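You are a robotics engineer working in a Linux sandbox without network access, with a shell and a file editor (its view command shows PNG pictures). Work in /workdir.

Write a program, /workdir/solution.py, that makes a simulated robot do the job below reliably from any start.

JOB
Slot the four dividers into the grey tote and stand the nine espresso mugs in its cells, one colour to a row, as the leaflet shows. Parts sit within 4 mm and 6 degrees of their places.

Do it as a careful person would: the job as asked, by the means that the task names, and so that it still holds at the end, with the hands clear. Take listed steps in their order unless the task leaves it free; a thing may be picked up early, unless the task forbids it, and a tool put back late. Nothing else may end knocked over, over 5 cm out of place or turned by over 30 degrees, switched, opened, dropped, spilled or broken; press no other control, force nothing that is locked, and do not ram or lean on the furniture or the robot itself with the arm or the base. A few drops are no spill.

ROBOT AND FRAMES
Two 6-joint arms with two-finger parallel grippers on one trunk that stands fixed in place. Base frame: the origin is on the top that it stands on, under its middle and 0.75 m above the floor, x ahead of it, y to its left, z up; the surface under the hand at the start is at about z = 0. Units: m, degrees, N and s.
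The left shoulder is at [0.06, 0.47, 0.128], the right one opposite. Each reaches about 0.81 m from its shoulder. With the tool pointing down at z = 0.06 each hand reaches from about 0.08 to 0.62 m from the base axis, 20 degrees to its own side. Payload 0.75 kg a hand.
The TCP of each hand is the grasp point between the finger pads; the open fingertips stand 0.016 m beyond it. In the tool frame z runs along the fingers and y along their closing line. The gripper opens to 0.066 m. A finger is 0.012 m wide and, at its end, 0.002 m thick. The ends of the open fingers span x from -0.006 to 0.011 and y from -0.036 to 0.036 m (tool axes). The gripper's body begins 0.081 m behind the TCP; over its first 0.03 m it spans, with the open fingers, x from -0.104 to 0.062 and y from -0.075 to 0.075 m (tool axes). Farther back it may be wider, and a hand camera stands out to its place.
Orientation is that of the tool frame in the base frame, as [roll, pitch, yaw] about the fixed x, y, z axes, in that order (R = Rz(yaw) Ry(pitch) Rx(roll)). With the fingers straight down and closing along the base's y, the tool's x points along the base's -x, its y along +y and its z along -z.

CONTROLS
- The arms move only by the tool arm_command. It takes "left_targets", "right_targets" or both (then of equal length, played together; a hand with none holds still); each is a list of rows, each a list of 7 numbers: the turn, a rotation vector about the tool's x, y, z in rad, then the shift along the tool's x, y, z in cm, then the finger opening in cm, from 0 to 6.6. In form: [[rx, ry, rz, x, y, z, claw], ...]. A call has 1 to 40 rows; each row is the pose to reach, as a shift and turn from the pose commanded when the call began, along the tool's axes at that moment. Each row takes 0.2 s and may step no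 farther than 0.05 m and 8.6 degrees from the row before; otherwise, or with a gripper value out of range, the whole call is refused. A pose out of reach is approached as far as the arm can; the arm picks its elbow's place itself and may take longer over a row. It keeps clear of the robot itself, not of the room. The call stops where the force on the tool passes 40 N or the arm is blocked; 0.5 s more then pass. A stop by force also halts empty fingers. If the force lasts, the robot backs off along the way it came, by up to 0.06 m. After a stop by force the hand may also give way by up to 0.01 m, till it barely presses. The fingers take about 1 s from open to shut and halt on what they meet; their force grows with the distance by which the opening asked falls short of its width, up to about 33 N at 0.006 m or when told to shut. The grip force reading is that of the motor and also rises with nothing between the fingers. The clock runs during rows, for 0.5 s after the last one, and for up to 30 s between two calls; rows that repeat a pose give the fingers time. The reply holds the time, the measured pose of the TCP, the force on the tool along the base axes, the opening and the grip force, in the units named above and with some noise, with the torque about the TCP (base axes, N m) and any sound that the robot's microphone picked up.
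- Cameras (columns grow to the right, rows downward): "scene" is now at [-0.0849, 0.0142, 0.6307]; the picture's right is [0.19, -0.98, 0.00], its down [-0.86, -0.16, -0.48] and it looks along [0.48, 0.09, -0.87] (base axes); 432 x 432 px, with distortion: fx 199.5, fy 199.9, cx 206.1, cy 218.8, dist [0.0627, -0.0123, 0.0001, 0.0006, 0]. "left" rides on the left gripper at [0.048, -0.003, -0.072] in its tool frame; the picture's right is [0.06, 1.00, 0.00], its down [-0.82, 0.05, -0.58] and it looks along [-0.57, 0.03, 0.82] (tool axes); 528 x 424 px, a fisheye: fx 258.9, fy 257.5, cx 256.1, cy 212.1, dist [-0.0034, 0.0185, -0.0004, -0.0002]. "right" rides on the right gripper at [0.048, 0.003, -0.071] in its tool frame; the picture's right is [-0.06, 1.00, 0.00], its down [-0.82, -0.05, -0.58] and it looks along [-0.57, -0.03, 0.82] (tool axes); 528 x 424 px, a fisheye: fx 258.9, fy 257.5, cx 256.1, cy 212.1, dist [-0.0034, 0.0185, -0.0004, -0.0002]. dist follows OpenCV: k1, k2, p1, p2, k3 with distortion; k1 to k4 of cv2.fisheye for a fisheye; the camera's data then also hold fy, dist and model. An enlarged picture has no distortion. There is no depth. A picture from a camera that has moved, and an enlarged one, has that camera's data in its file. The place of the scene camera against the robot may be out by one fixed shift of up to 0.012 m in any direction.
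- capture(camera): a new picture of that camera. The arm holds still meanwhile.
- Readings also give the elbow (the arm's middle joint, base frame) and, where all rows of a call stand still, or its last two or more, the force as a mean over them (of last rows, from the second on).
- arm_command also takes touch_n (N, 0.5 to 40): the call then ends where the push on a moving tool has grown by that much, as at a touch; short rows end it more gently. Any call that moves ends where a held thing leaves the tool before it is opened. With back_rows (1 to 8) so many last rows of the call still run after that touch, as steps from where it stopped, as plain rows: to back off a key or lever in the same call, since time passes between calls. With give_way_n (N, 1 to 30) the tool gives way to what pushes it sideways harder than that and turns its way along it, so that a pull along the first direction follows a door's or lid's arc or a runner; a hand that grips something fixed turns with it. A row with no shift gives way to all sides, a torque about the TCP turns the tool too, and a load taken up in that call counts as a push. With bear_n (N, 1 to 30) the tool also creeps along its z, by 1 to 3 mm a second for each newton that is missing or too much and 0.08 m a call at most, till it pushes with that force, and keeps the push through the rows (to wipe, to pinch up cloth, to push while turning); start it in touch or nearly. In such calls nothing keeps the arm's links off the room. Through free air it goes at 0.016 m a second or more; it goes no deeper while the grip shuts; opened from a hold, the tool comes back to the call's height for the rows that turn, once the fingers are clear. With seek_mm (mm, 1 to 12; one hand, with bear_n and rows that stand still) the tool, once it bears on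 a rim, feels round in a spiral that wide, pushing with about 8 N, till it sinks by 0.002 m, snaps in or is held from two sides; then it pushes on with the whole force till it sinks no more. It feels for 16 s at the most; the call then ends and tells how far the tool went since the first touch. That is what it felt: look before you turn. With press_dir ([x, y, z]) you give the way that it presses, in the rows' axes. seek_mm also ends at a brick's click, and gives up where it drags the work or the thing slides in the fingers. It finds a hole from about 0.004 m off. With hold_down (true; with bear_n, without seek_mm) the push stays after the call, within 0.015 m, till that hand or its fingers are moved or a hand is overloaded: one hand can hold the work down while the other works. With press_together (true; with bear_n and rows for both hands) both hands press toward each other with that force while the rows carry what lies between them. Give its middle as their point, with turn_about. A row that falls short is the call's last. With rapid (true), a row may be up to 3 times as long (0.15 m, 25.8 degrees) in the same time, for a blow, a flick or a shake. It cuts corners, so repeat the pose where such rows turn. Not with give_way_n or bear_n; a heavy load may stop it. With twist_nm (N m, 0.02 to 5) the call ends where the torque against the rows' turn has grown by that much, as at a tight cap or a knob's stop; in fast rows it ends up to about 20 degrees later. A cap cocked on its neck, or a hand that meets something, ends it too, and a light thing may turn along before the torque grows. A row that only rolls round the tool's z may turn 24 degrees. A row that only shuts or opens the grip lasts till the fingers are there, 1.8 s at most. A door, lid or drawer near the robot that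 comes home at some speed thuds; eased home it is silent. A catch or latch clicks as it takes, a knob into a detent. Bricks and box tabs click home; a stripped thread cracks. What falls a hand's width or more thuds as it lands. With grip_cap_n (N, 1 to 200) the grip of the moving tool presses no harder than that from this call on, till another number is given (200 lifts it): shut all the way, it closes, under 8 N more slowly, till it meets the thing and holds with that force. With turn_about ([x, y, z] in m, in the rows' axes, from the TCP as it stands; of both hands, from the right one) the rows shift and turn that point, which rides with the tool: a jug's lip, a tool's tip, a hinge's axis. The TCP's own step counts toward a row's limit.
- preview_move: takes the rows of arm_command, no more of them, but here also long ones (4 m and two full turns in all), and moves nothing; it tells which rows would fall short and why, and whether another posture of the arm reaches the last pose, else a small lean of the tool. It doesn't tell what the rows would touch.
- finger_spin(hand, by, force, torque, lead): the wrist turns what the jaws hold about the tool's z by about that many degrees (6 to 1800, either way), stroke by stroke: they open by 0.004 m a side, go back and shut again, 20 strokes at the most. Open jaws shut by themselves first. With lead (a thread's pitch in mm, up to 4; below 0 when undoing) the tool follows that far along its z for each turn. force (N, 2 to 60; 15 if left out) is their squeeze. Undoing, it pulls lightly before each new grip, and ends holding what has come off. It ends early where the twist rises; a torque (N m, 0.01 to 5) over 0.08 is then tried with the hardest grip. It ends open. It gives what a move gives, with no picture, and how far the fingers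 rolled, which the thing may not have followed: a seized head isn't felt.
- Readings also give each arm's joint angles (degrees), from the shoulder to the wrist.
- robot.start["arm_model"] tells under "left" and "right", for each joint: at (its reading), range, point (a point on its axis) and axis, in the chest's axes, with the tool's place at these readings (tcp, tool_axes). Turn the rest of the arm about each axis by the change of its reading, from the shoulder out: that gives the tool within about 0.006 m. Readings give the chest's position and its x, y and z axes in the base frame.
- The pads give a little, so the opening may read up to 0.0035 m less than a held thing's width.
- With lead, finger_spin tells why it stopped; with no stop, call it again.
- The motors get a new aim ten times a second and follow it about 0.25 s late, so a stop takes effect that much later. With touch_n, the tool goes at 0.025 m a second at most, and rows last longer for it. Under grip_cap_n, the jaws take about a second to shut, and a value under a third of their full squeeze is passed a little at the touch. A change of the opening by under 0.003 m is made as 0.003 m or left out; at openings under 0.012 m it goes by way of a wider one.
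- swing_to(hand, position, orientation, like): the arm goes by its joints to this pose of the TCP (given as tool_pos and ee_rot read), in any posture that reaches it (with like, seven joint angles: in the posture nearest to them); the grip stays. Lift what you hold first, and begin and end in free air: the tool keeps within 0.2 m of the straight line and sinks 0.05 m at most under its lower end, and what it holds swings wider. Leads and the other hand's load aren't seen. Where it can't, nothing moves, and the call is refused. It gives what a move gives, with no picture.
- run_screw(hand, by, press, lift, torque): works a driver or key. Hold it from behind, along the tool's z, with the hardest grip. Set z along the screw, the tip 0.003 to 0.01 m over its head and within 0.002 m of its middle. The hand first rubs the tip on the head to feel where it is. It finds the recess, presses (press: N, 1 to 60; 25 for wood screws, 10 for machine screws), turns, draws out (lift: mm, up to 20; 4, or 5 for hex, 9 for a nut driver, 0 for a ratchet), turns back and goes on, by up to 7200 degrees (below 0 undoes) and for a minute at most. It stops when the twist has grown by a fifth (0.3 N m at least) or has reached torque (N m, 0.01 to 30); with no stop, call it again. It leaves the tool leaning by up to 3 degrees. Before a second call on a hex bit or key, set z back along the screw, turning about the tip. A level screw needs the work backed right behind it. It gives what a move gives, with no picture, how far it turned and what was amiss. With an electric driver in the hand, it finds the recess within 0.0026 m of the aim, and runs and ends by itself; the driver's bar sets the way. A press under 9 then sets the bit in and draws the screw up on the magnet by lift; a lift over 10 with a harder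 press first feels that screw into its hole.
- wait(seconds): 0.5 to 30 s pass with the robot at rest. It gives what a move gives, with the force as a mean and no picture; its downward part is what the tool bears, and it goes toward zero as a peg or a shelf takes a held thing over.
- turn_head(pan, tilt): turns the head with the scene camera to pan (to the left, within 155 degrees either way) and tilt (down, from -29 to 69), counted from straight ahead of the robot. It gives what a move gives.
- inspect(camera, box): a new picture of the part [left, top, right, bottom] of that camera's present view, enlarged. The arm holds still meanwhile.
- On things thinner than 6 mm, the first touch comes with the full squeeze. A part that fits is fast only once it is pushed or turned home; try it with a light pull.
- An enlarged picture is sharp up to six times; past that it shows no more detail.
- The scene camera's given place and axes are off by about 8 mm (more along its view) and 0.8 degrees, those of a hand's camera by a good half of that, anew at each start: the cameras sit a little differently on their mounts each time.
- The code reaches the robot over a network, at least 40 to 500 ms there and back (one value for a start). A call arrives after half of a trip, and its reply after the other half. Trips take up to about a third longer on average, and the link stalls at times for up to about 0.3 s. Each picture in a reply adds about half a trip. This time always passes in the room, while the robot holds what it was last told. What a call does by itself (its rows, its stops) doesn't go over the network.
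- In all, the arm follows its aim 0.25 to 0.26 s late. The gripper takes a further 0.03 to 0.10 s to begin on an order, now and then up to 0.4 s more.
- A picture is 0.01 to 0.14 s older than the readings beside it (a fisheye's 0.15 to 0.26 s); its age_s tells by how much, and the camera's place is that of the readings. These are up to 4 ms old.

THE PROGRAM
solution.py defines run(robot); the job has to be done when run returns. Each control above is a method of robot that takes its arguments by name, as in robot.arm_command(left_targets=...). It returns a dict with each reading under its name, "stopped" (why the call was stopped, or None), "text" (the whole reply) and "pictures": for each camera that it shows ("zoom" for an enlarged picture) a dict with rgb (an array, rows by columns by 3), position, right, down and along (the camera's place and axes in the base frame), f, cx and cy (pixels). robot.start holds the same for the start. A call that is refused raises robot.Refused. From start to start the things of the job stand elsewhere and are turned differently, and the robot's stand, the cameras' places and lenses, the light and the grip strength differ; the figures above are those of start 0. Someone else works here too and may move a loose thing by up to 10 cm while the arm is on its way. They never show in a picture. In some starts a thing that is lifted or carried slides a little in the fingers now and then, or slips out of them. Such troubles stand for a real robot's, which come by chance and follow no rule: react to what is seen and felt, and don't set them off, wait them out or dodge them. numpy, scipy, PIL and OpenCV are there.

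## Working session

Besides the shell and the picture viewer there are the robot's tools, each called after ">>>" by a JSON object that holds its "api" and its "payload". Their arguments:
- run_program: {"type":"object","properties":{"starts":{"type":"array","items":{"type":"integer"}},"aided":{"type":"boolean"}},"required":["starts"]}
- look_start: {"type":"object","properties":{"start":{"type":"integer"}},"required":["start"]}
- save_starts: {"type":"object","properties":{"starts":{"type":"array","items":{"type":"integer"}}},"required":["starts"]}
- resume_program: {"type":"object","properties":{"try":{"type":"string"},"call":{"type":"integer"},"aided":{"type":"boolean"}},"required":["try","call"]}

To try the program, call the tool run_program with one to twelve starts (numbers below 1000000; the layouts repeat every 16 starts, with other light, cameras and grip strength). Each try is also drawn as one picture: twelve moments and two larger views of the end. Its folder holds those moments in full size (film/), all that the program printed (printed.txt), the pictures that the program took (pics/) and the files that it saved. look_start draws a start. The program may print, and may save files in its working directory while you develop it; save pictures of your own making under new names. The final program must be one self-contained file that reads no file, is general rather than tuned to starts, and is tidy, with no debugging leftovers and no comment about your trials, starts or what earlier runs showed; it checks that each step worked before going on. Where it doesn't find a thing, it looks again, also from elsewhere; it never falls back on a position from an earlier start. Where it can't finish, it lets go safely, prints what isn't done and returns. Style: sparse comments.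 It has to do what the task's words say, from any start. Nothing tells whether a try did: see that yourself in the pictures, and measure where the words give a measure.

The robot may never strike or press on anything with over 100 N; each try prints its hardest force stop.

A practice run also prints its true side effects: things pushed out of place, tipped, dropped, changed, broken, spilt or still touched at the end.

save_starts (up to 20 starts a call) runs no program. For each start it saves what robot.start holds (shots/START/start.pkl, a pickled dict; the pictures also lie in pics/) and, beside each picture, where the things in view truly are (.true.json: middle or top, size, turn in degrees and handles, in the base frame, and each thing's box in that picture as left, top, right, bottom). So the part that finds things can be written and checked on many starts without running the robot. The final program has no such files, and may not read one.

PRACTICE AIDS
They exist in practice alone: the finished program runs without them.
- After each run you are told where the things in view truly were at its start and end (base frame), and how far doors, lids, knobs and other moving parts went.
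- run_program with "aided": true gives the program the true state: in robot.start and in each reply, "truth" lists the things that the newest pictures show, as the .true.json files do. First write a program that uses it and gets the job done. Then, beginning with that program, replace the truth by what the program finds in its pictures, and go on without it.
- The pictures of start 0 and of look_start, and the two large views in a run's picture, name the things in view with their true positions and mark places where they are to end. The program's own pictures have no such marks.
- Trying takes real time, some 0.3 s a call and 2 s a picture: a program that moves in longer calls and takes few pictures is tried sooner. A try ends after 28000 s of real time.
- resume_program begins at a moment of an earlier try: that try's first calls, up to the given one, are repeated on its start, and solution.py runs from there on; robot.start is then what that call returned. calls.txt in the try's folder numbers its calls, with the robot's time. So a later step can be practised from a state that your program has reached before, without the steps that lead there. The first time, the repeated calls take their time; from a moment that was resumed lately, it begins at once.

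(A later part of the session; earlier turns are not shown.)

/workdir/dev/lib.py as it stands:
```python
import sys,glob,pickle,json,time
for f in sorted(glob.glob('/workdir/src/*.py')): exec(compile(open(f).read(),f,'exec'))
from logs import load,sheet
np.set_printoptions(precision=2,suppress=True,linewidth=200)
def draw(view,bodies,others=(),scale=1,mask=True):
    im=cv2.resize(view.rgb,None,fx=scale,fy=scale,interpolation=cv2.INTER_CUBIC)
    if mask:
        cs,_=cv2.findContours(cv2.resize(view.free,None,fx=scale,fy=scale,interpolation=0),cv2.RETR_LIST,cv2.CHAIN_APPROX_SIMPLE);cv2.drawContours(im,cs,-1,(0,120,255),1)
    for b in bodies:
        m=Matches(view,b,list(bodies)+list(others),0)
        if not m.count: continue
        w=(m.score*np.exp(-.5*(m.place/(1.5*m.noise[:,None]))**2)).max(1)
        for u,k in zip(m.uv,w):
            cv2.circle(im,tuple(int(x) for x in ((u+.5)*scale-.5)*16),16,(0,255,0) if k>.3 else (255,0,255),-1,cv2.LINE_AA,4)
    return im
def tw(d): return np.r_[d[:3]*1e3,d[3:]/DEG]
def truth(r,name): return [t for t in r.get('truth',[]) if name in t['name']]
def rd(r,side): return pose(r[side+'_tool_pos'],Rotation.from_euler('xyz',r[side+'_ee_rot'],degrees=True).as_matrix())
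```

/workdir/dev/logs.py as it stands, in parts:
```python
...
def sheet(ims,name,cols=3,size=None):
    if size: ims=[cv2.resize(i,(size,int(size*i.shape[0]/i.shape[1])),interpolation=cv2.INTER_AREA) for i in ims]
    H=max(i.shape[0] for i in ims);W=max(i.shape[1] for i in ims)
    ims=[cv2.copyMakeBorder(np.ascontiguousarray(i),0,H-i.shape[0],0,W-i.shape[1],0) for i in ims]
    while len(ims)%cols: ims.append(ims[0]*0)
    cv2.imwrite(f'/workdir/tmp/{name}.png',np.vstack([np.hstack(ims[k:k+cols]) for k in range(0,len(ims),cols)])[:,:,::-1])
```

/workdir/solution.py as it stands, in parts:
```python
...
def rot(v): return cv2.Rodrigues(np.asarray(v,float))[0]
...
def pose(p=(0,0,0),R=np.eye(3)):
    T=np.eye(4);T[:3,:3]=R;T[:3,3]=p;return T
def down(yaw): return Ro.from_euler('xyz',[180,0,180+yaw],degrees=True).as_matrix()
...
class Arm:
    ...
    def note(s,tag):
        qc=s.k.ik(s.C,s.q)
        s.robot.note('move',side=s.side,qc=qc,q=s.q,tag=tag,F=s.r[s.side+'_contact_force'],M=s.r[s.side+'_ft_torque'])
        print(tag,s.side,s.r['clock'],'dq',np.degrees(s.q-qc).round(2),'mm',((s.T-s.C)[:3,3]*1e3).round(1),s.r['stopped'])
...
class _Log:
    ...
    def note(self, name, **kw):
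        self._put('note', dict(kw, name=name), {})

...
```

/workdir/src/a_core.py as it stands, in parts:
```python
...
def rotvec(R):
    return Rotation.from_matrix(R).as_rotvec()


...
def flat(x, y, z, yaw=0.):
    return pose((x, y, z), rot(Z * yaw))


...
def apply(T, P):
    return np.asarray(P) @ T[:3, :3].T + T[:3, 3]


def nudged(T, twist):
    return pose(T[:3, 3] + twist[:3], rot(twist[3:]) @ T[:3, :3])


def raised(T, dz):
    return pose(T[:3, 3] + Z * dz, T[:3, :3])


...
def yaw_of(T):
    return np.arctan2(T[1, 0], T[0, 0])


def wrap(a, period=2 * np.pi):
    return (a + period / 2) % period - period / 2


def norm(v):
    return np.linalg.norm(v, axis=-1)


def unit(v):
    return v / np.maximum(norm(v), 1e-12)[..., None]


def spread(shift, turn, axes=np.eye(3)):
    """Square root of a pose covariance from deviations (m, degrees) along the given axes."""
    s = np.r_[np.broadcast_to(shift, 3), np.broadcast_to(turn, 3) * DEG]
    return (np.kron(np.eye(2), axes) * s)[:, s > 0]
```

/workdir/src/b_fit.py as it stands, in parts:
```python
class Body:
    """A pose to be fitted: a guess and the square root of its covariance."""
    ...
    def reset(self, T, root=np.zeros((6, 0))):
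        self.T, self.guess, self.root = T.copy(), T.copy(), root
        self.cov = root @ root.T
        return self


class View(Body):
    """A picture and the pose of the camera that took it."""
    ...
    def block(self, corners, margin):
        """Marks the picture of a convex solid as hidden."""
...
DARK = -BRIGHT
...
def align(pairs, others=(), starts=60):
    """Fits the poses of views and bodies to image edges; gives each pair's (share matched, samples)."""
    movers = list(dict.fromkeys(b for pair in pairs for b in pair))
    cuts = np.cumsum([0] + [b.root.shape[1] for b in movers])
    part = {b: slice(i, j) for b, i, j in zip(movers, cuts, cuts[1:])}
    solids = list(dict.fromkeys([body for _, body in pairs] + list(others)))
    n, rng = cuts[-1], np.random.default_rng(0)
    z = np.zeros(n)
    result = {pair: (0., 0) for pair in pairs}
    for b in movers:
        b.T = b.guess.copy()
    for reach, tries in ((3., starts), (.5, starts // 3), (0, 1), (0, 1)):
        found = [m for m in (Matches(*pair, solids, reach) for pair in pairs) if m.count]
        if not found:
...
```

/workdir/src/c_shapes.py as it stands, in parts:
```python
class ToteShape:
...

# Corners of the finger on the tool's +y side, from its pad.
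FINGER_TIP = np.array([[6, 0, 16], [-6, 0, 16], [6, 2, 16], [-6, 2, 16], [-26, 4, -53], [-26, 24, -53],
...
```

```bash
cd /workdir
cat > dev/build.sh <<'E'
#!/bin/bash
# build.sh            -> final program; build.sh f1 f2 -> with dev files appended
cd /workdir; cat src/*.py > solution.py
for f in "$@"; do cat dev/$f.py >> solution.py; done
python3 -m py_compile solution.py && wc -l solution.py
E
chmod +x dev/build.sh; cd src; python3 - <<'E'
s=open('c_shapes.py').read()
i=s.index('# Corners of the finger')
s=s[:i]+'''class FingerShape:
    """Outline of both fingers in the tool frame, as the hand camera sees it."""
    LINES = (((9.1, 1.5, 14), (17.6, 18.4, -27), X, .002), ((4.2, 0, 16), (-2.6, 0, 16), Z - Y, .001),
             ((-2.1, 0, 13), (-19.3, 4.2, -42), -X - Y, .003))
    TIP = [[9.5, 0, 16], [9.5, 1.5, 16], [-2.5, 0, 16], [-2.5, 1.5, 16], [-23, 4, -53], [-23, 24, -53],
           [21, 24, -42], [21, 4, -42]]
    ROOT = [[x, y, z] for x, z in ((27, -45), (26, -57), (21, -72), (-23, -53), (-23, -81)) for y in (4, 25)]

    def __init__(self, opening):
        self.opening = opening

    def place(self, mm, sign):
        return (np.array(mm) / 1000 + Y * self.opening / 2) * [1, sign, 1]

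    def edges(self, eye):
        return np.vstack([line(self.place(a, s), self.place(b, s), out * [1, s, 1], DARK, step=step)
                          for a, b, out, step in self.LINES for s in (1, -1)])

    def solids(self):
        return [self.place(part, s) for part in (self.TIP, self.ROOT) for s in (1, -1)]


'''
open('c_shapes.py','w').write(s)
E
cat > d_arm.py <<'E'
OPEN = .066
PAD = pose((.003, 0, 0))


class Trouble(Exception):
    """A step that did not work out."""


def downward(heading, lean=0.):
    """Tool axes with x towards the heading and the fingers leaning that way from straight down."""
    return rot(Z * heading) @ rot(X * np.pi) @ rot(Y * lean)


class Arm:
    """One arm, with a running estimate of how its true pose differs from its readings."""
    JOINTS = [0, 1, 3, 4, 5, 6]
    OFFSET, BASE, SAG, LOCAL, MOUNT = slice(0, 6), slice(6, 12), 12, slice(13, 19), slice(19, 25)
    DOUBT = np.r_[np.array([1, 1, 1.5, 2, 2, 2.5]) * DEG, .008, .008, .003, np.array([.3, .3, .8, .3]) * DEG,
                  [.001] * 3, [.2 * DEG] * 3, .004, .003, .005, [.35 * DEG] * 3]

    def __init__(self, robot, side):
        self.robot, self.side = robot, side
        start = robot.start
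        model, chest = start['arm_model'][side], Z * start['chest position'][2]
        self.zero = np.radians(model['at'])[self.JOINTS]
        self.limits = np.radians(model['range'])[self.JOINTS]
        self.points = np.array(model['point'])[self.JOINTS] + chest
        self.axes = unit(np.array(model['axis'])[self.JOINTS])
        self.home = pose(model['tcp'] + chest, Rotation.from_matrix(np.array(model['tool_axes']).T).as_matrix())
        self.shoulder = self.points[1]
        self.error, self.cov = np.zeros(25), np.diag(self.DOUBT ** 2)
        # Where each joint rests against its command after turning down (row 0) or up (row 1).
        self.lag = np.radians([[.15, 1.7, .95, .25, .3, .3], [-.15, .3, .05, -.2, -.3, -.25]])
        self.push = np.zeros(6)
        self.q = self.zero
        self.read(start)
        self.command, self.opening = self.reading, self.width
        self.mount = inv(self.reading) @ View(start['pictures'][side]).told
        self.synced = False

    def chain(self, q):
        T, axes, points = np.eye(4), [], []
        for axis, point, angle in zip(self.axes, self.points, q - self.zero):
            axes.append(T[:3, :3] @ axis)
            points.append(apply(T, point))
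            R = rot(axis * angle)
            T = T @ pose(point - R @ point, R)
        T = T @ self.home
        return T, np.vstack([np.cross(axes, T[:3, 3] - np.array(points)).T, np.transpose(axes)]), np.array(points)

    def model(self, q):
        """True tool pose at these readings, and its derivative by the error terms."""
        e = self.error
        load = np.sin(q[1]) + .5 * np.sin(q[1] + q[2]) - .9
        T, J, _ = self.chain(q + e[self.OFFSET] + np.eye(6)[1] * load * e[self.SAG])
        base = np.eye(6)
        base[:3, 3:] = np.cross(np.eye(3), T[:3, 3]).T
        T = nudged(T, base @ e[self.BASE] + e[self.LOCAL])
        return T, np.c_[J, base, J[:, 1] * load, np.eye(6), np.zeros((6, 6))]

    @property
    def tool(self):
        return self.model(self.q)[0]

    def solve(self, goal, q, forward=None):
        """Joint readings for a pose, or None where it is out of reach."""
        q = np.array(q, float)
        for _ in range(40):
            T, J = (forward or self.model)(q)[:2]
            miss, J = gap(T, goal), J[:, :6]
            if np.abs(miss).max() < 2e-5:
                return q
            step = np.linalg.solve(J.T @ J + 1e-6 * np.eye(6), J.T @ miss)
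            q += step * min(1, .4 / np.abs(step).max())
        return None

    def posture(self, goal, margin=4 * DEG):
        """The elbow-up posture for a pose, or None where it is out of reach or near a joint's limit."""
        out = goal[:3, 3] - .2 * goal[:3, 2] - self.shoulder
        q = np.array([np.arctan2(out[1], out[0]) * self.axes[0, 2], 0, 90 * DEG, 0, 90 * DEG, 0])
        T, J, _ = self.chain(q)
        q[5] = wrap(yaw_of(goal) - yaw_of(T)) * np.sign(J[5, 5])
        q = self.solve(goal, q)
        if q is None:
            return None
        q[5] = wrap(q[5])
        fits = (q > self.limits[:, 0] + margin).all() and (q < self.limits[:, 1] - margin).all()
        return q if fits and q[2] > 28 * DEG else None

    def read(self, reply):
        side, before = self.side, self.q
        axes = Rotation.from_euler('xyz', reply[side + '_ee_rot'], degrees=True).as_matrix()
        self.reading = pose(reply[side + '_tool_pos'], axes)
        self.width = reply[side + '_grip_width']
        rough = np.radians(reply[side + '_joint angles'])[self.JOINTS]
        q = self.solve(self.reading, rough, self.chain)
        self.q = rough if q is None or np.abs(q - rough).max() > 2 * DEG else q
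        keep = np.exp(-norm(self.q - before) / .8)
        fade = np.ones(25)
        fade[self.LOCAL] = keep
        self.error = self.error * fade
        self.cov = self.cov * np.outer(fade, fade) + np.diag((1 - fade ** 2) * self.DOUBT ** 2)

    def resync(self):
        """Sets the commanded pose outright, since rows only count from it."""
        T = self.chain(self.q - self.lag.mean(0))[0]
        angles = np.insert(np.degrees(self.q), 2, 0)
        try:
            self.read(self.robot.swing_to(
                hand=self.side, position=T[:3, 3].tolist(), like=angles.tolist(),
                orientation=Rotation.from_matrix(T[:3, :3]).as_euler('xyz', degrees=True).tolist()))
        except self.robot.Refused:
            return
        self.command, self.synced, self.push = T, True, np.zeros(6)

    def rows(self, poses):
        steps = [inv(self.command) @ T for T in poses]
        return [[*rotvec(D[:3, :3]).tolist(), *(D[:3, 3] * 100).tolist(), self.opening * 100] for D in steps]

    def send(self, poses, **options):
        for i in range(0, len(poses), 16):
            part = poses[i:i + 16]
            reply = self.robot.arm_command(**{self.side + '_targets': self.rows(part)}, **options)
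            self.command = part[-1]
            self.read(reply)
            if reply['stopped'] or 'short' in reply['text']:
                self.command, self.synced = self.chain(self.q - self.lag.mean(0))[0], False
                raise Trouble(f"{self.side} arm: {reply['stopped'] or 'fell short'}")

    def follow(self, path, hold=0, learn=True):
        """Moves through joint readings, leading each joint by the lag that its friction causes."""
        poses, start, last = [], self.q, self.q
        for q in path:
            self.push = np.where(np.abs(q - last) > 1e-6, np.clip(self.push + (q - last) / (.04 * DEG), -1, 1), 0)
            aim = q - self.lag.mean(0) - self.push * (self.lag[1] - self.lag[0]) / 2
            T, before = self.chain(aim)[0], poses[-1] if poses else self.command
            d = gap(before, T)
            n = int(max(norm(d[:3]) / .045, norm(d[3:]) / (8.3 * DEG))) + 1
            poses += [nudged(before, d * k / n) for k in range(1, n + 1)]
            last = q
        self.send(poses + poses[-1:] * hold)
        if learn:
            lag = np.clip(self.q - aim, self.lag.min(0) - .6 * DEG, self.lag.max(0) + .6 * DEG)
            for j in np.flatnonzero(np.abs(self.push) == 1):
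                side = int(self.push[j] > 0)
                self.lag[side, j] += (.3 if abs(last[j] - start[j]) > 8 * DEG else .6) * (lag[j] - self.lag[side, j])

    def line(self, goal, step=.02, **options):
        """Moves the tool along a straight line, slowing towards the end."""
        start, path = self.tool, []
        d = gap(start, goal)
        n = int(max(norm(d[:3]) / step, norm(d[3:]) / (6 * DEG))) + 2
        for t in np.arange(1, n + 1) / n:
            path.append(self.solve(nudged(start, d * (t + t * t - t ** 3)), path[-1] if path else self.q))
            if path[-1] is None:
                raise Trouble(f'{self.side} arm: out of reach')
        self.follow(path, **options)

    def settle(self, goal, points, tolerance, tries=6):
        """Nudges single joints till the given tool points lie within the tolerance of their goal."""
        scale = np.array([1, 1, .35]) / tolerance
        choices = (np.arange(1, 64)[:, None] >> np.arange(6) & 1).astype(bool)
        for attempt in range(tries + 1):
            T, A = self.model(self.q)
            levers = apply(T, points) - T[:3, 3]
            W = np.vstack([np.c_[np.eye(3), np.cross(np.eye(3), p).T] * scale[:, None] for p in levers]
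                          + [np.c_[np.zeros((3, 3)), np.eye(3)] / (tolerance * 20)])
            miss, J = W @ gap(T, goal), W @ A[:, :6]
            worst = norm(miss.reshape(-1, 3)).max()
            if worst < 1 or attempt == tries:
                return worst
            risk = (J ** 2).sum(0) * np.radians([.07, .2, .15, .1, .12, .1]) ** 2
            steps = np.zeros((63, 6))
            for step, use in zip(steps, choices):
                step[use] = np.linalg.lstsq(J[:, use], miss, rcond=None)[0]
            best = steps[np.argmin(((miss - steps @ J.T) ** 2).sum(1) + choices @ risk)]
            self.push = np.sign(best)
            self.follow([self.q + best * k for k in (.5, 1)])

    def grip(self, opening):
        self.opening = opening
        self.send([self.command])
        self.send([self.command] * 2)

    def look(self, others=()):
        """A picture from the hand camera, with its expected pose and the fingers masked."""
        view = View(self.robot.capture(camera=self.side)['pictures'][self.side])
        q = self.solve(view.told @ inv(self.mount), self.q, self.chain)
        self.q = self.q if q is None else q
        tool, A = self.model(self.q)
        mount = nudged(self.mount, self.error[self.MOUNT])
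        T = tool @ mount
        A[:3] += np.cross(A[3:].T, T[:3, 3] - tool[:3, 3]).T
        A[:, self.MOUNT] = np.kron(np.eye(2), tool[:3, :3])
        noise = spread(.0003, .08)
        view.reset(T, np.linalg.cholesky(A @ self.cov @ A.T + noise @ noise.T))
        view.slope, view.bare = A, view.free.copy()
        for solid in FingerShape(self.width).solids():
            view.block(apply(tool, solid), 4)
        return view

    def learn(self, view):
        """Takes a fitted camera pose into the error estimate."""
        before = view.root @ view.root.T
        gain = self.cov @ view.slope.T @ np.linalg.inv(before)
        self.error = self.error + gain @ gap(view.guess, view.T)
        self.cov = self.cov - gain @ (before - view.cov) @ gain.T

    def find_mount(self):
        """Finds where the camera sits on the hand from the outline of the open fingers."""
        view = View(self.robot.capture(camera=self.side)['pictures'][self.side])
        self.mount = inv(self.reading) @ view.told
        view.reset(self.mount, np.diag(self.DOUBT[self.MOUNT]))
        fingers = Body(np.eye(4), shape=FingerShape(OPEN))
        if align([(view, fingers)], starts=120)[view, fingers][0] < .65:
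            return False
        view.slope = np.eye(25)[self.MOUNT]
        view.cov = view.cov + np.diag([.0003] * 3 + [0] * 3) ** 2
        self.learn(view)
        return True


E
python3 - <<'E'
s=open('b_fit.py').read()
s=s.replace("solids = list(dict.fromkeys([body for _, body in pairs] + list(others)))","solids = list(dict.fromkeys([body for _, body in pairs] + list(others)))")
open('b_fit.py','w').write(s)
E
cd ../dev; cat > exp3.py <<'E'
np.set_printoptions(precision=2,suppress=True,linewidth=200)
def tw(d): return np.r_[d[:3]*1e3,d[3:]/DEG]
def jmove(a,T):
    q=a.posture(T);q0=a.q;n=int(max(abs(q-q0).max()/(7*DEG),norm(gap(a.tool,T)[:3])/.035))+2
    a.follow([q0+(q-q0)*(t+t*t-t**3) for t in np.arange(1,n+1)/n])
def run(robot):
    import sys
    sys.stdout=open('out.txt','w',buffering=1)
    rng=np.random.default_rng(1)
    A=Arm(robot,'right');L=Arm(robot,'left')
    tr=robot.start['truth']
    for a,sg in ((L,1),(A,-1)):
        a.line(pose(a.tool[:3,3]*[1,1,0]+[0,0,.28],a.tool[:3,:3]));a.resync()
        jmove(a,pose([.3,.55*sg,.28],downward(np.pi)))
    def tote():
        t=[t for t in robot.capture(camera='scene')['truth'] if t['name']=='grey tote'][0];return flat(*t['centre'][:2],0,t['yaw']*DEG)
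    T=tote()
    for box in ([90,90,230,230],[180,110,350,280],[60,170,220,330]): robot.inspect(camera='scene',box=box)
    for a,sg in ((L,1),(A,-1)):
        for i,(d,h) in enumerate((([-.09,.05*sg,.22],180),([-.05,.06*sg,.17],180-70*sg))):
            jmove(a,pose(T[:3,3]+d,downward(h*DEG)));robot.wait(seconds=.5)
            if i==0: print('mount',a.find_mount(),tw(a.error[a.MOUNT]))
            T=tote();v=a.look();b=Body(T,shape=ToteShape());print(align([(v,b)],starts=120)[v,b],tw(gap(v.guess,v.T)));a.learn(v)
        if a is L:
            m=[t for t in tr if 'mug' in t['name']];m.sort(key=lambda t:-min(norm(np.array(t['centre'])-o['centre']) for o in m if o is not t)+abs(t['centre'][0]-.3))
            t=m[0];h=t['yaw']*DEG;c=np.array(t['centre'])-.0085*np.array([np.cos(h),np.sin(h),0]);print(t)
            if L.posture(pose(c+[0,0,.12],downward(h))) is None: h+=.4
            for z in (.13,.06,.02):
                G=pose(c+[0,0,z],downward(h))@inv(PAD)
                jmove(L,G) if z>.1 else L.line(G)
                print('mug',L.settle(G,np.zeros((1,3)),.001),tw(gap(L.tool,G)));L.look()
            L.grip(0);print(L.width);L.look();robot.inspect(camera='left',box=[150,20,370,280]);L.line(raised(G,.06));L.look();L.line(G);L.grip(OPEN);L.line(raised(G,.1))
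            jmove(a,pose([.3,.55*sg,.28],downward(np.pi)))
    pts=np.array([[.11,0,.04],[-.11,0,.04]])
    for k in range(8):
        G=pose([rng.uniform(.28,.42),rng.uniform(-.1,-.03),.12],downward((180+90*(k%2))*DEG))
        jmove(A,raised(G,.03));A.line(G);print('arrive',tw(gap(A.tool,G)))
        for rep in range(3):
            for it in range(6):
                w=A.settle(G,pts,.0008,tries=1);print('   ',it,'%.2f'%w,tw(gap(A.tool,G)),A.push)
                if w<1:break
            if rep==0: G=nudged(G,spread(.002,.5)@rng.normal(size=6))
            if rep==1: G=raised(G,-.015);A.line(G,step=.004);print('  descend',tw(gap(A.tool,G)))
        print(np.degrees(A.lag).ravel())
    d=[t for t in tr if 'divider' in t['name']];d.sort(key=lambda t:-t['centre'][1]);t=d[1]
    for z in (.13,.085):
        G=pose([*t['centre'][:2],z],downward(np.pi))@inv(PAD);jmove(A,G) if z>.1 else A.line(G);A.settle(G,pts,.001);A.look()
    A.grip(.022);G=raised(G,-.04);A.line(G,step=.008);A.settle(G,pts,.001);A.look()
    A.grip(0);print(A.width);A.look();A.line(raised(G,.075),step=.008);A.look()
    T=tote();G=pose(apply(T,[0,.037,.105]),downward(yaw_of(T)))@inv(PAD);jmove(A,raised(G,.025));A.line(G);A.settle(G,pts,.001)
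    jmove(L,pose(T[:3,3]+[0,.27,.15],downward(90*DEG,-20*DEG)));robot.wait(seconds=.5)
    A.look();L.look();robot.inspect(camera='scene',box=[190,130,310,250])
    robot.note('state',A=(A.error,A.cov,A.mount),L=(L.error,L.cov,L.mount),G=A.tool)
E
./build.sh exp3 logwrap
```

```text
637 solution.py
```

>>> {"api": "run_program", "payload": {"starts": [0], "aided": true}}

```text
start 0: the program crashed; ended at 26 s after 20 calls; force stops 0; side effects: none; picture: runs/006_start0/film.png
truly, at the start (base frame, m): grey tote middle [0.346, -0.048, 0.028], turned -85.0 degrees; long divider middle [0.37, -0.241, 0.028], turned 0.0 degrees; short divider middle [0.37, -0.205, 0.028], turned 0.0 degrees; long divider middle [0.37, -0.313, 0.028], turned 0.0 degrees; short divider middle [0.37, -0.277, 0.028], turned 0.0 degrees; blue espresso mug middle [0.372, 0.253, 0.03], turned -52.0 degrees; blue espresso mug middle [0.076, 0.335, 0.03], turned -158.0 degrees; blue espresso mug middle [0.613, 0.379, 0.03], turned 33.0 degrees; yellow espresso mug middle [0.239, 0.289, 0.03], turned -169.0 degrees; yellow espresso mug middle [0.465, 0.3, 0.03], turned -53.0 degrees; yellow espresso mug middle [0.374, 0.165, 0.03], turned -37.0 degrees; red espresso mug middle [0.465, 0.164, 0.03], turned -42.0 degrees; red espresso mug middle [0.368, 0.361, 0.03], turned -33.0 degrees; red espresso mug middle [0.158, 0.111, 0.03], turned -6.0 degrees; red ink valve middle [0.477, -0.445, 0.046], turned to 0.0 degrees (shut 0.0, open 90.0); pink hose plug middle [0.406, -0.503, 0.006], turned 179.0 degrees
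truly, at the end (base frame, m): grey tote middle [0.346, -0.048, 0.028], turned -85.0 degrees; long divider middle [0.37, -0.241, 0.028], turned 0.0 degrees; short divider middle [0.37, -0.205, 0.028], turned 0.0 degrees; long divider middle [0.37, -0.313, 0.028], turned 0.0 degrees; short divider middle [0.37, -0.277, 0.028], turned 0.0 degrees; blue espresso mug middle [0.372, 0.253, 0.03], turned -52.0 degrees; blue espresso mug middle [0.076, 0.335, 0.03], turned -158.0 degrees; yellow espresso mug middle [0.239, 0.289, 0.03], turned -169.0 degrees; yellow espresso mug middle [0.465, 0.3, 0.03], turned -53.0 degrees; yellow espresso mug middle [0.374, 0.165, 0.03], turned -37.0 degrees; red espresso mug middle [0.465, 0.164, 0.03], turned -42.0 degrees; red espresso mug middle [0.368, 0.361, 0.03], turned -33.0 degrees; red espresso mug middle [0.158, 0.111, 0.03], turned -6.0 degrees; grey hose plug middle [0.286, -0.503, 0.006], turned 179.0 degrees; blue hose plug middle [0.326, -0.503, 0.006], turned 179.0 degrees; yellow hose plug middle [0.246, -0.503, 0.006], turned 179.0 degrees
truly, parts that move: red ink valve turns from 0 (shut) to 90 (open) degrees: 0 at the start, 0 to 0 on the way, 0 at the end
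Traceback (most recent call last):
  File "solution.py", line 637, in run
    _run(_Log(robot))
    ~~~~^^^^^^^^^^^^^
  File "solution.py", line 574, in run
    m=[t for t in tr if 'mug' in t['name']];m.sort(key=lambda t:-min(norm(np.array(t['centre'])-o['centre']) for o in m if o is not t)+abs(t['centre'][0]-.3))
                                            ~~~~~~^^^^^^^^^^^^^^^^^^^^^^^^^^^^^^^^^^^^^^^^^^^^^^^^^^^^^^^^^^^^^^^^^^^^^^^^^^^^^^^^^^^^^^^^^^^^^^^^^^^^^^^^^^^^
  File "solution.py", line 574, in <lambda>
    m=[t for t in tr if 'mug' in t['name']];m.sort(key=lambda t:-min(norm(np.array(t['centre'])-o['centre']) for o in m if o is not t)+abs(t['centre'][0]-.3))
                                                                 ~~~^^^^^^^^^^^^^^^^^^^^^^^^^^^^^^^^^^^^^^^^^^^^^^^^^^^^^^^^^^^^^^^^^^
ValueError: min() iterable argument is empty
```

```bash
cd /workdir/dev; sed -i 's/;m.sort(key=lambda t:-min/;m=sorted(m,key=lambda t:-min/' exp3.py; ./build.sh exp3 logwrap; cat ../runs/006_start0/out.txt
```

```text
637 solution.py
mount True [ 5.58 -0.34  1.08  0.07  0.16 -0.07]
(np.float64(0.8903106336999292), 122) [-3.03 -4.46 -1.14 -1.06 -0.21  0.72]
(np.float64(0.8216375353982498), 106) [-0.85  1.14 -0.14 -0.15 -0.04  0.04]
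```

>>> {"api": "run_program", "payload": {"starts": [0], "aided": true}}

```text
start 0: the program ran to its end; ended at 249 s after 173 calls; force stops 0; side effects: tote long0 is still touched; picture: runs/007_start0/film.png
truly, at the start (base frame, m): grey tote middle [0.346, -0.048, 0.028], turned -85.0 degrees; long divider middle [0.37, -0.241, 0.028], turned 0.0 degrees; short divider middle [0.37, -0.205, 0.028], turned 0.0 degrees; long divider middle [0.37, -0.313, 0.028], turned 0.0 degrees; short divider middle [0.37, -0.277, 0.028], turned 0.0 degrees; blue espresso mug middle [0.372, 0.253, 0.03], turned -52.0 degrees; blue espresso mug middle [0.076, 0.335, 0.03], turned -158.0 degrees; blue espresso mug middle [0.613, 0.379, 0.03], turned 33.0 degrees; yellow espresso mug middle [0.239, 0.289, 0.03], turned -169.0 degrees; yellow espresso mug middle [0.465, 0.3, 0.03], turned -53.0 degrees; yellow espresso mug middle [0.374, 0.165, 0.03], turned -37.0 degrees; red espresso mug middle [0.465, 0.164, 0.03], turned -42.0 degrees; red espresso mug middle [0.368, 0.361, 0.03], turned -33.0 degrees; red espresso mug middle [0.158, 0.111, 0.03], turned -6.0 degrees; red ink valve middle [0.477, -0.445, 0.046], turned to 0.0 degrees (shut 0.0, open 90.0); pink hose plug middle [0.406, -0.503, 0.006], turned 179.0 degrees
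truly, at the end (base frame, m): grey tote middle [0.346, -0.048, 0.028], turned -85.0 degrees; long divider middle [0.384, -0.047, 0.088], turned 95.0 degrees; short divider middle [0.37, -0.205, 0.028], turned 0.0 degrees; long divider middle [0.37, -0.313, 0.028], turned 0.0 degrees; short divider middle [0.37, -0.277, 0.028], turned 0.0 degrees; blue espresso mug middle [0.372, 0.253, 0.03], turned -52.0 degrees; blue espresso mug middle [0.076, 0.335, 0.03], turned -158.0 degrees; yellow espresso mug middle [0.238, 0.29, 0.03], turned -168.0 degrees; yellow espresso mug middle [0.465, 0.3, 0.03], turned -53.0 degrees; yellow espresso mug middle [0.374, 0.165, 0.03], turned -37.0 degrees; red espresso mug middle [0.465, 0.164, 0.03], turned -42.0 degrees; red espresso mug middle [0.368, 0.361, 0.03], turned -33.0 degrees; red espresso mug middle [0.158, 0.111, 0.03], turned -6.0 degrees; tote leaflet middle [0.634, -0.02, 0.133], turned -90.0 degrees
truly, parts that move: red ink valve turns from 0 (shut) to 90 (open) degrees: 0 at the start, 0 to 0 on the way, 0 at the end
```

```bash
cd /workdir/dev; cut -c1-100 ../runs/007_start0/out.txt | sed 's/  */ /g;s/\[ /[/g' | head -75;  tail -1 ../runs/007_start0/out.txt; python3 -c "
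from logs import *
L=load('007_start0')
P=[p['rgb'] for n,kw,r in L[1:] for c,p in r.get('pictures',{}).items() if c!='scene']
print(len(P))
sheet([P[i] for i in (6,7,9,10,15,16,18,20,22)],'a',3);sheet([cv2.resize(P[i],None,fx=1.5,fy=1.5,interpolation=2) for i in (-2,-1)],'b',2)
"
```

```text
mount True [5.8 -0.23 1.14 0.04 0.16 -0.09]
(np.float64(0.8916425961433425), 122) [-2.69 -4.14 -1.34 -1.17 -0.14 0.7 ]
(np.float64(0.8211255477623985), 106) [-1.17 0.55 -0.05 -0.04 -0.09 0.02]
{'name': 'yellow espresso mug', 'centre': [0.239, 0.289, 0.03], 'size': [0.073, 0.056, 0.06], 'yaw':
mug 0.6037373037220767 [0.06 -0.6 -0.1 -0.09 0.05 -0.24]
mug 0.2882371150683627 [-0.09 0.25 -0.34 0.01 -0.1 0.29]
mug 0.34822010692884214 [-0.08 0.34 -0.08 -0. -0.09 0.26]
0.0552
mount True [-0.35 1.8 -2.4 0.28 0.1 -0.14]
(np.float64(0.9045535694138437), 113) [-7.28 3.19 -3.9 1.67 -2.16 3.59]
(np.float64(0.8786019353734927), 104) [0.29 0.49 0.8 -0.24 0.59 -0.13]
arrive [0.23 0.04 1.04 -0.05 0.05 0.15]
 0 0.66 [0.23 0.04 1.04 -0.05 0.05 0.15] [-1. 1. 1. 0.88 -1. 1. ]
 0 2.48 [0.64 0.73 1.92 1.19 -0.25 0.02] [0. -1. 0. -1. 1. -1.]
 1 1.32 [-0.64 -1. -1.36 0.7 0.17 0.04] [0. 0. -1. 0. 0. 0.]
 2 1.49 [-0.74 -1.11 -1.46 0.7 0.17 0.04] [0. 0. 0. 0. 1. 0.]
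 3 1.38 [0.25 0.22 0.21 1.09 -0.14 0.03] [0. 0. 1. 0. 0. 0.]
 4 0.98 [0.05 -0.4 -1.53 0.9 0.06 0.04] [0. 0. 0. 0. -1. 0.]
 descend [0.38 -0.93 2.45 0.2 -0.2 -0.21]
 0 0.90 [-0.53 -0.25 0.92 0.2 0.09 -0.01] [0. -1. 0. -1. 1. 1.]
[0.24 2.07 0.86 0.21 0.38 0.18 -0.18 0.22 -0.08 -0.17 -0.09 -0.14]
arrive [-0.1 -0. 1.34 -0.1 -0.05 -0.06]
 0 0.71 [-0.1 -0. 1.34 -0.1 -0.05 -0.06] [-1. 1. 1. 1. -1. -1.]
 0 0.93 [-0.54 0.6 -0.15 -0.46 -0.28 -0.16] [0. 0. 0. 1. -1. -1.]
 descend [-0.57 -0.13 -0.65 0.03 -0.11 0. ]
 0 0.70 [-0.57 -0.13 -0.65 0.03 -0.11 0. ] [1. 1. 1. -1. -1. 1.]
[0.21 2.01 0.86 0.26 0.36 -0. -0.22 0.32 -0.12 -0.1 -0.16 -0.2 ]
arrive [-0.4 0.29 0.35 0.15 0.09 0.08]
 0 0.91 [-0.4 0.29 0.35 0.15 0.09 0.08] [-0.65 1. 1. -0.72 -1. -0.29]
 0 1.73 [-0.18 0.61 1.32 0.21 0.34 0.28] [0. 0. 0. 1. 1. -1.]
 1 1.47 [-0.08 0.62 1.23 0.21 0.24 0.18] [0. 0. 0. 1. 0. -1.]
 2 2.13 [0.05 -1.27 1.21 -0.29 0.17 -0.1 ] [0. 0. 0. 1. -1. -1.]
 3 1.66 [-0.66 -0.49 1.3 -0.08 0.36 -0.21] [0. 0. 0. -1. 1. 1.]
 4 1.95 [0.92 0.74 1.05 0.2 0.04 0.18] [0. 0. 0. 1. 1. 1.]
 5 2.22 [-0.15 -1.08 1.19 -0.38 0.27 -0.2 ] [0. 0. 0. 0. -1. -1.]
 descend [0.01 1.78 -0.25 -0.1 -0.15 0.16]
 0 2.23 [0.52 1.29 -0.05 -0.21 -0.24 0.26] [0. 0. 0. 1. -1. -1.]
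 1 1.25 [-0.25 -0.43 -0.01 -0.69 -0.02 -0.03] [0. 0. 0. 0. -1. -1.]
 2 2.69 [1.22 1.51 0.07 -0.21 -0.44 0.06] [0. 0. 0. 0. 1. 0.]
 3 2.22 [0.22 1.78 -0.16 -0.2 -0.14 0.06] [0. 0. 0. -1. -1. 0.]
 4 1.00 [0.33 0.79 -0.47 -0.4 -0.23 0.07] [0. 0. 0. 1. -1. 0.]
[0.09 1.82 0.81 0.12 0.4 0.22 -0.18 0.17 0.14 -0.15 -0.08 -0.22]
arrive [-0.86 -0.89 1.95 -0.03 0.08 -0.22]
 0 1.71 [-0.37 -0.08 2.48 0.25 -0.04 0.29] [0. 0. -1. 0. 1. 1.]
 1 0.79 [-0.08 0.12 1.09 0.25 -0.14 -0. ] [0. -1. 0. 0. 0. -1.]
 0 1.57 [0.16 0.19 2.16 0.54 0.7 -0.16] [0. 0. 0. 1. 1. 1.]
 1 1.87 [1.08 -0.91 -2.05 0.22 0.61 0.16] [0. -1. 0. 1. 0. 1.]
 2 1.60 [0.78 -1.12 -1.77 0.14 0.72 -0.15] [0. 0. 0. -1. 0. -1.]
 3 1.34 [0.96 0.09 -1.95 0.44 0.71 -0.15] [0. 0. 1. -1. 0. 1.]
 4 1.26 [0.96 0.09 -1.75 0.44 0.71 -0.15] [0. 0. 1. 0. -1. 1.]
 5 2.18 [-0.12 -1.32 -1.6 0.04 0.92 0.14] [0. 0. 0. 0. -1. 1.]
 descend [0.57 0.17 1.3 0.02 0.13 0. ]
 0 0.85 [0.57 0.17 1.3 0.02 0.13 0. ] [-1. 0.38 1. 1. -1. -1. ]
[0.21 2.26 1.13 0.02 0.07 0.1 -0.18 0.21 0.28 -0.23 -0.47 -0.12]
arrive [0.13 -0.12 -0.76 -0.09 0.15 0.06]
 0 0.47 [0.13 -0.12 -0.76 -0.09 0.15 0.06] [0.97 1. 1. -1. -1. 1. ]
 0 1.31 [0.63 0.8 2.22 -0.72 0.23 0.1 ] [0. 1. 0. -1. -1. -1.]
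 1 1.48 [1.03 1. 0.73 -0.72 0.13 0.11] [0. -1. 0. 0. 0. -1.]
 2 1.40 [1.03 0.7 -0.18 -0.91 0.14 -0.29] [0. 0. 0. 0. -1. -1.]
 3 1.24 [0.33 0.29 -2.11 -1.01 0.34 0.12] [0. 0. 0. -1. -1. 1.]
 4 0.92 [0.04 0.39 1.74 -0.62 0.13 0.11] [0. 1. 0. 0. 0. -1.]
 descend [-1.02 -1.23 -2.28 -0.51 0.32 0.07]
 0 1.69 [-0.83 -0.32 -1.57 -0.32 0.31 0.07] [0. 0. 1. 0. 0. 0.]
 1 1.48 [0.37 -0.6 -1.32 -0.33 -0.09 0.07] [0. 0. 1. 1. 0. 0.]
 2 1.07 [0.17 -0.41 -1.32 -0.23 0.01 0.07] [0. 0. 0. -1. 0. 0.]
 3 1.14 [0.07 -0.41 -1.43 -0.33 0.01 0.07] [0. 0. 0. -1. 0. 0.]
 4 1.17 [0.07 -0.41 -1.53 -0.33 0.01 0.07] [0. 0. 0. -1. 0. 0.]
 5 1.19 [-0.03 -0.41 -1.63 -0.33 0.01 0.07] [0. 0. 0. -1. 0. 0.]
[0.21 2.15 1.13 0.38 0.08 0.1 -0.2 0.25 0.03 -0.11 -0.33 -0.06]
arrive [-0.13 0.62 -1.03 0.04 -0.03 0.01]
 0 0.95 [-0.13 0.62 -1.03 0.04 -0.03 0.01] [-0.49 -1. 1. 0.27 -1. -1. ]
 0 2.35 [-0.91 0.53 -1.23 0.5 0.16 -0.24] [0. 0. 0. -1. 1. 1.]
 1 1.93 [0.5 0.35 -1.88 0.46 -0.24 0.17] [0. 0. 0. 1. 0. 1.]
 2 1.75 [0.5 -0.15 -2.09 0.36 -0.24 0.17] [0. 0. 0. 0. -1. -1.]
 3 0.90 [-0.08 -0.76 0.08 0.18 -0.02 -0.14] [0. 0. 1. 0. -1. -1.]
0.0018
23
```

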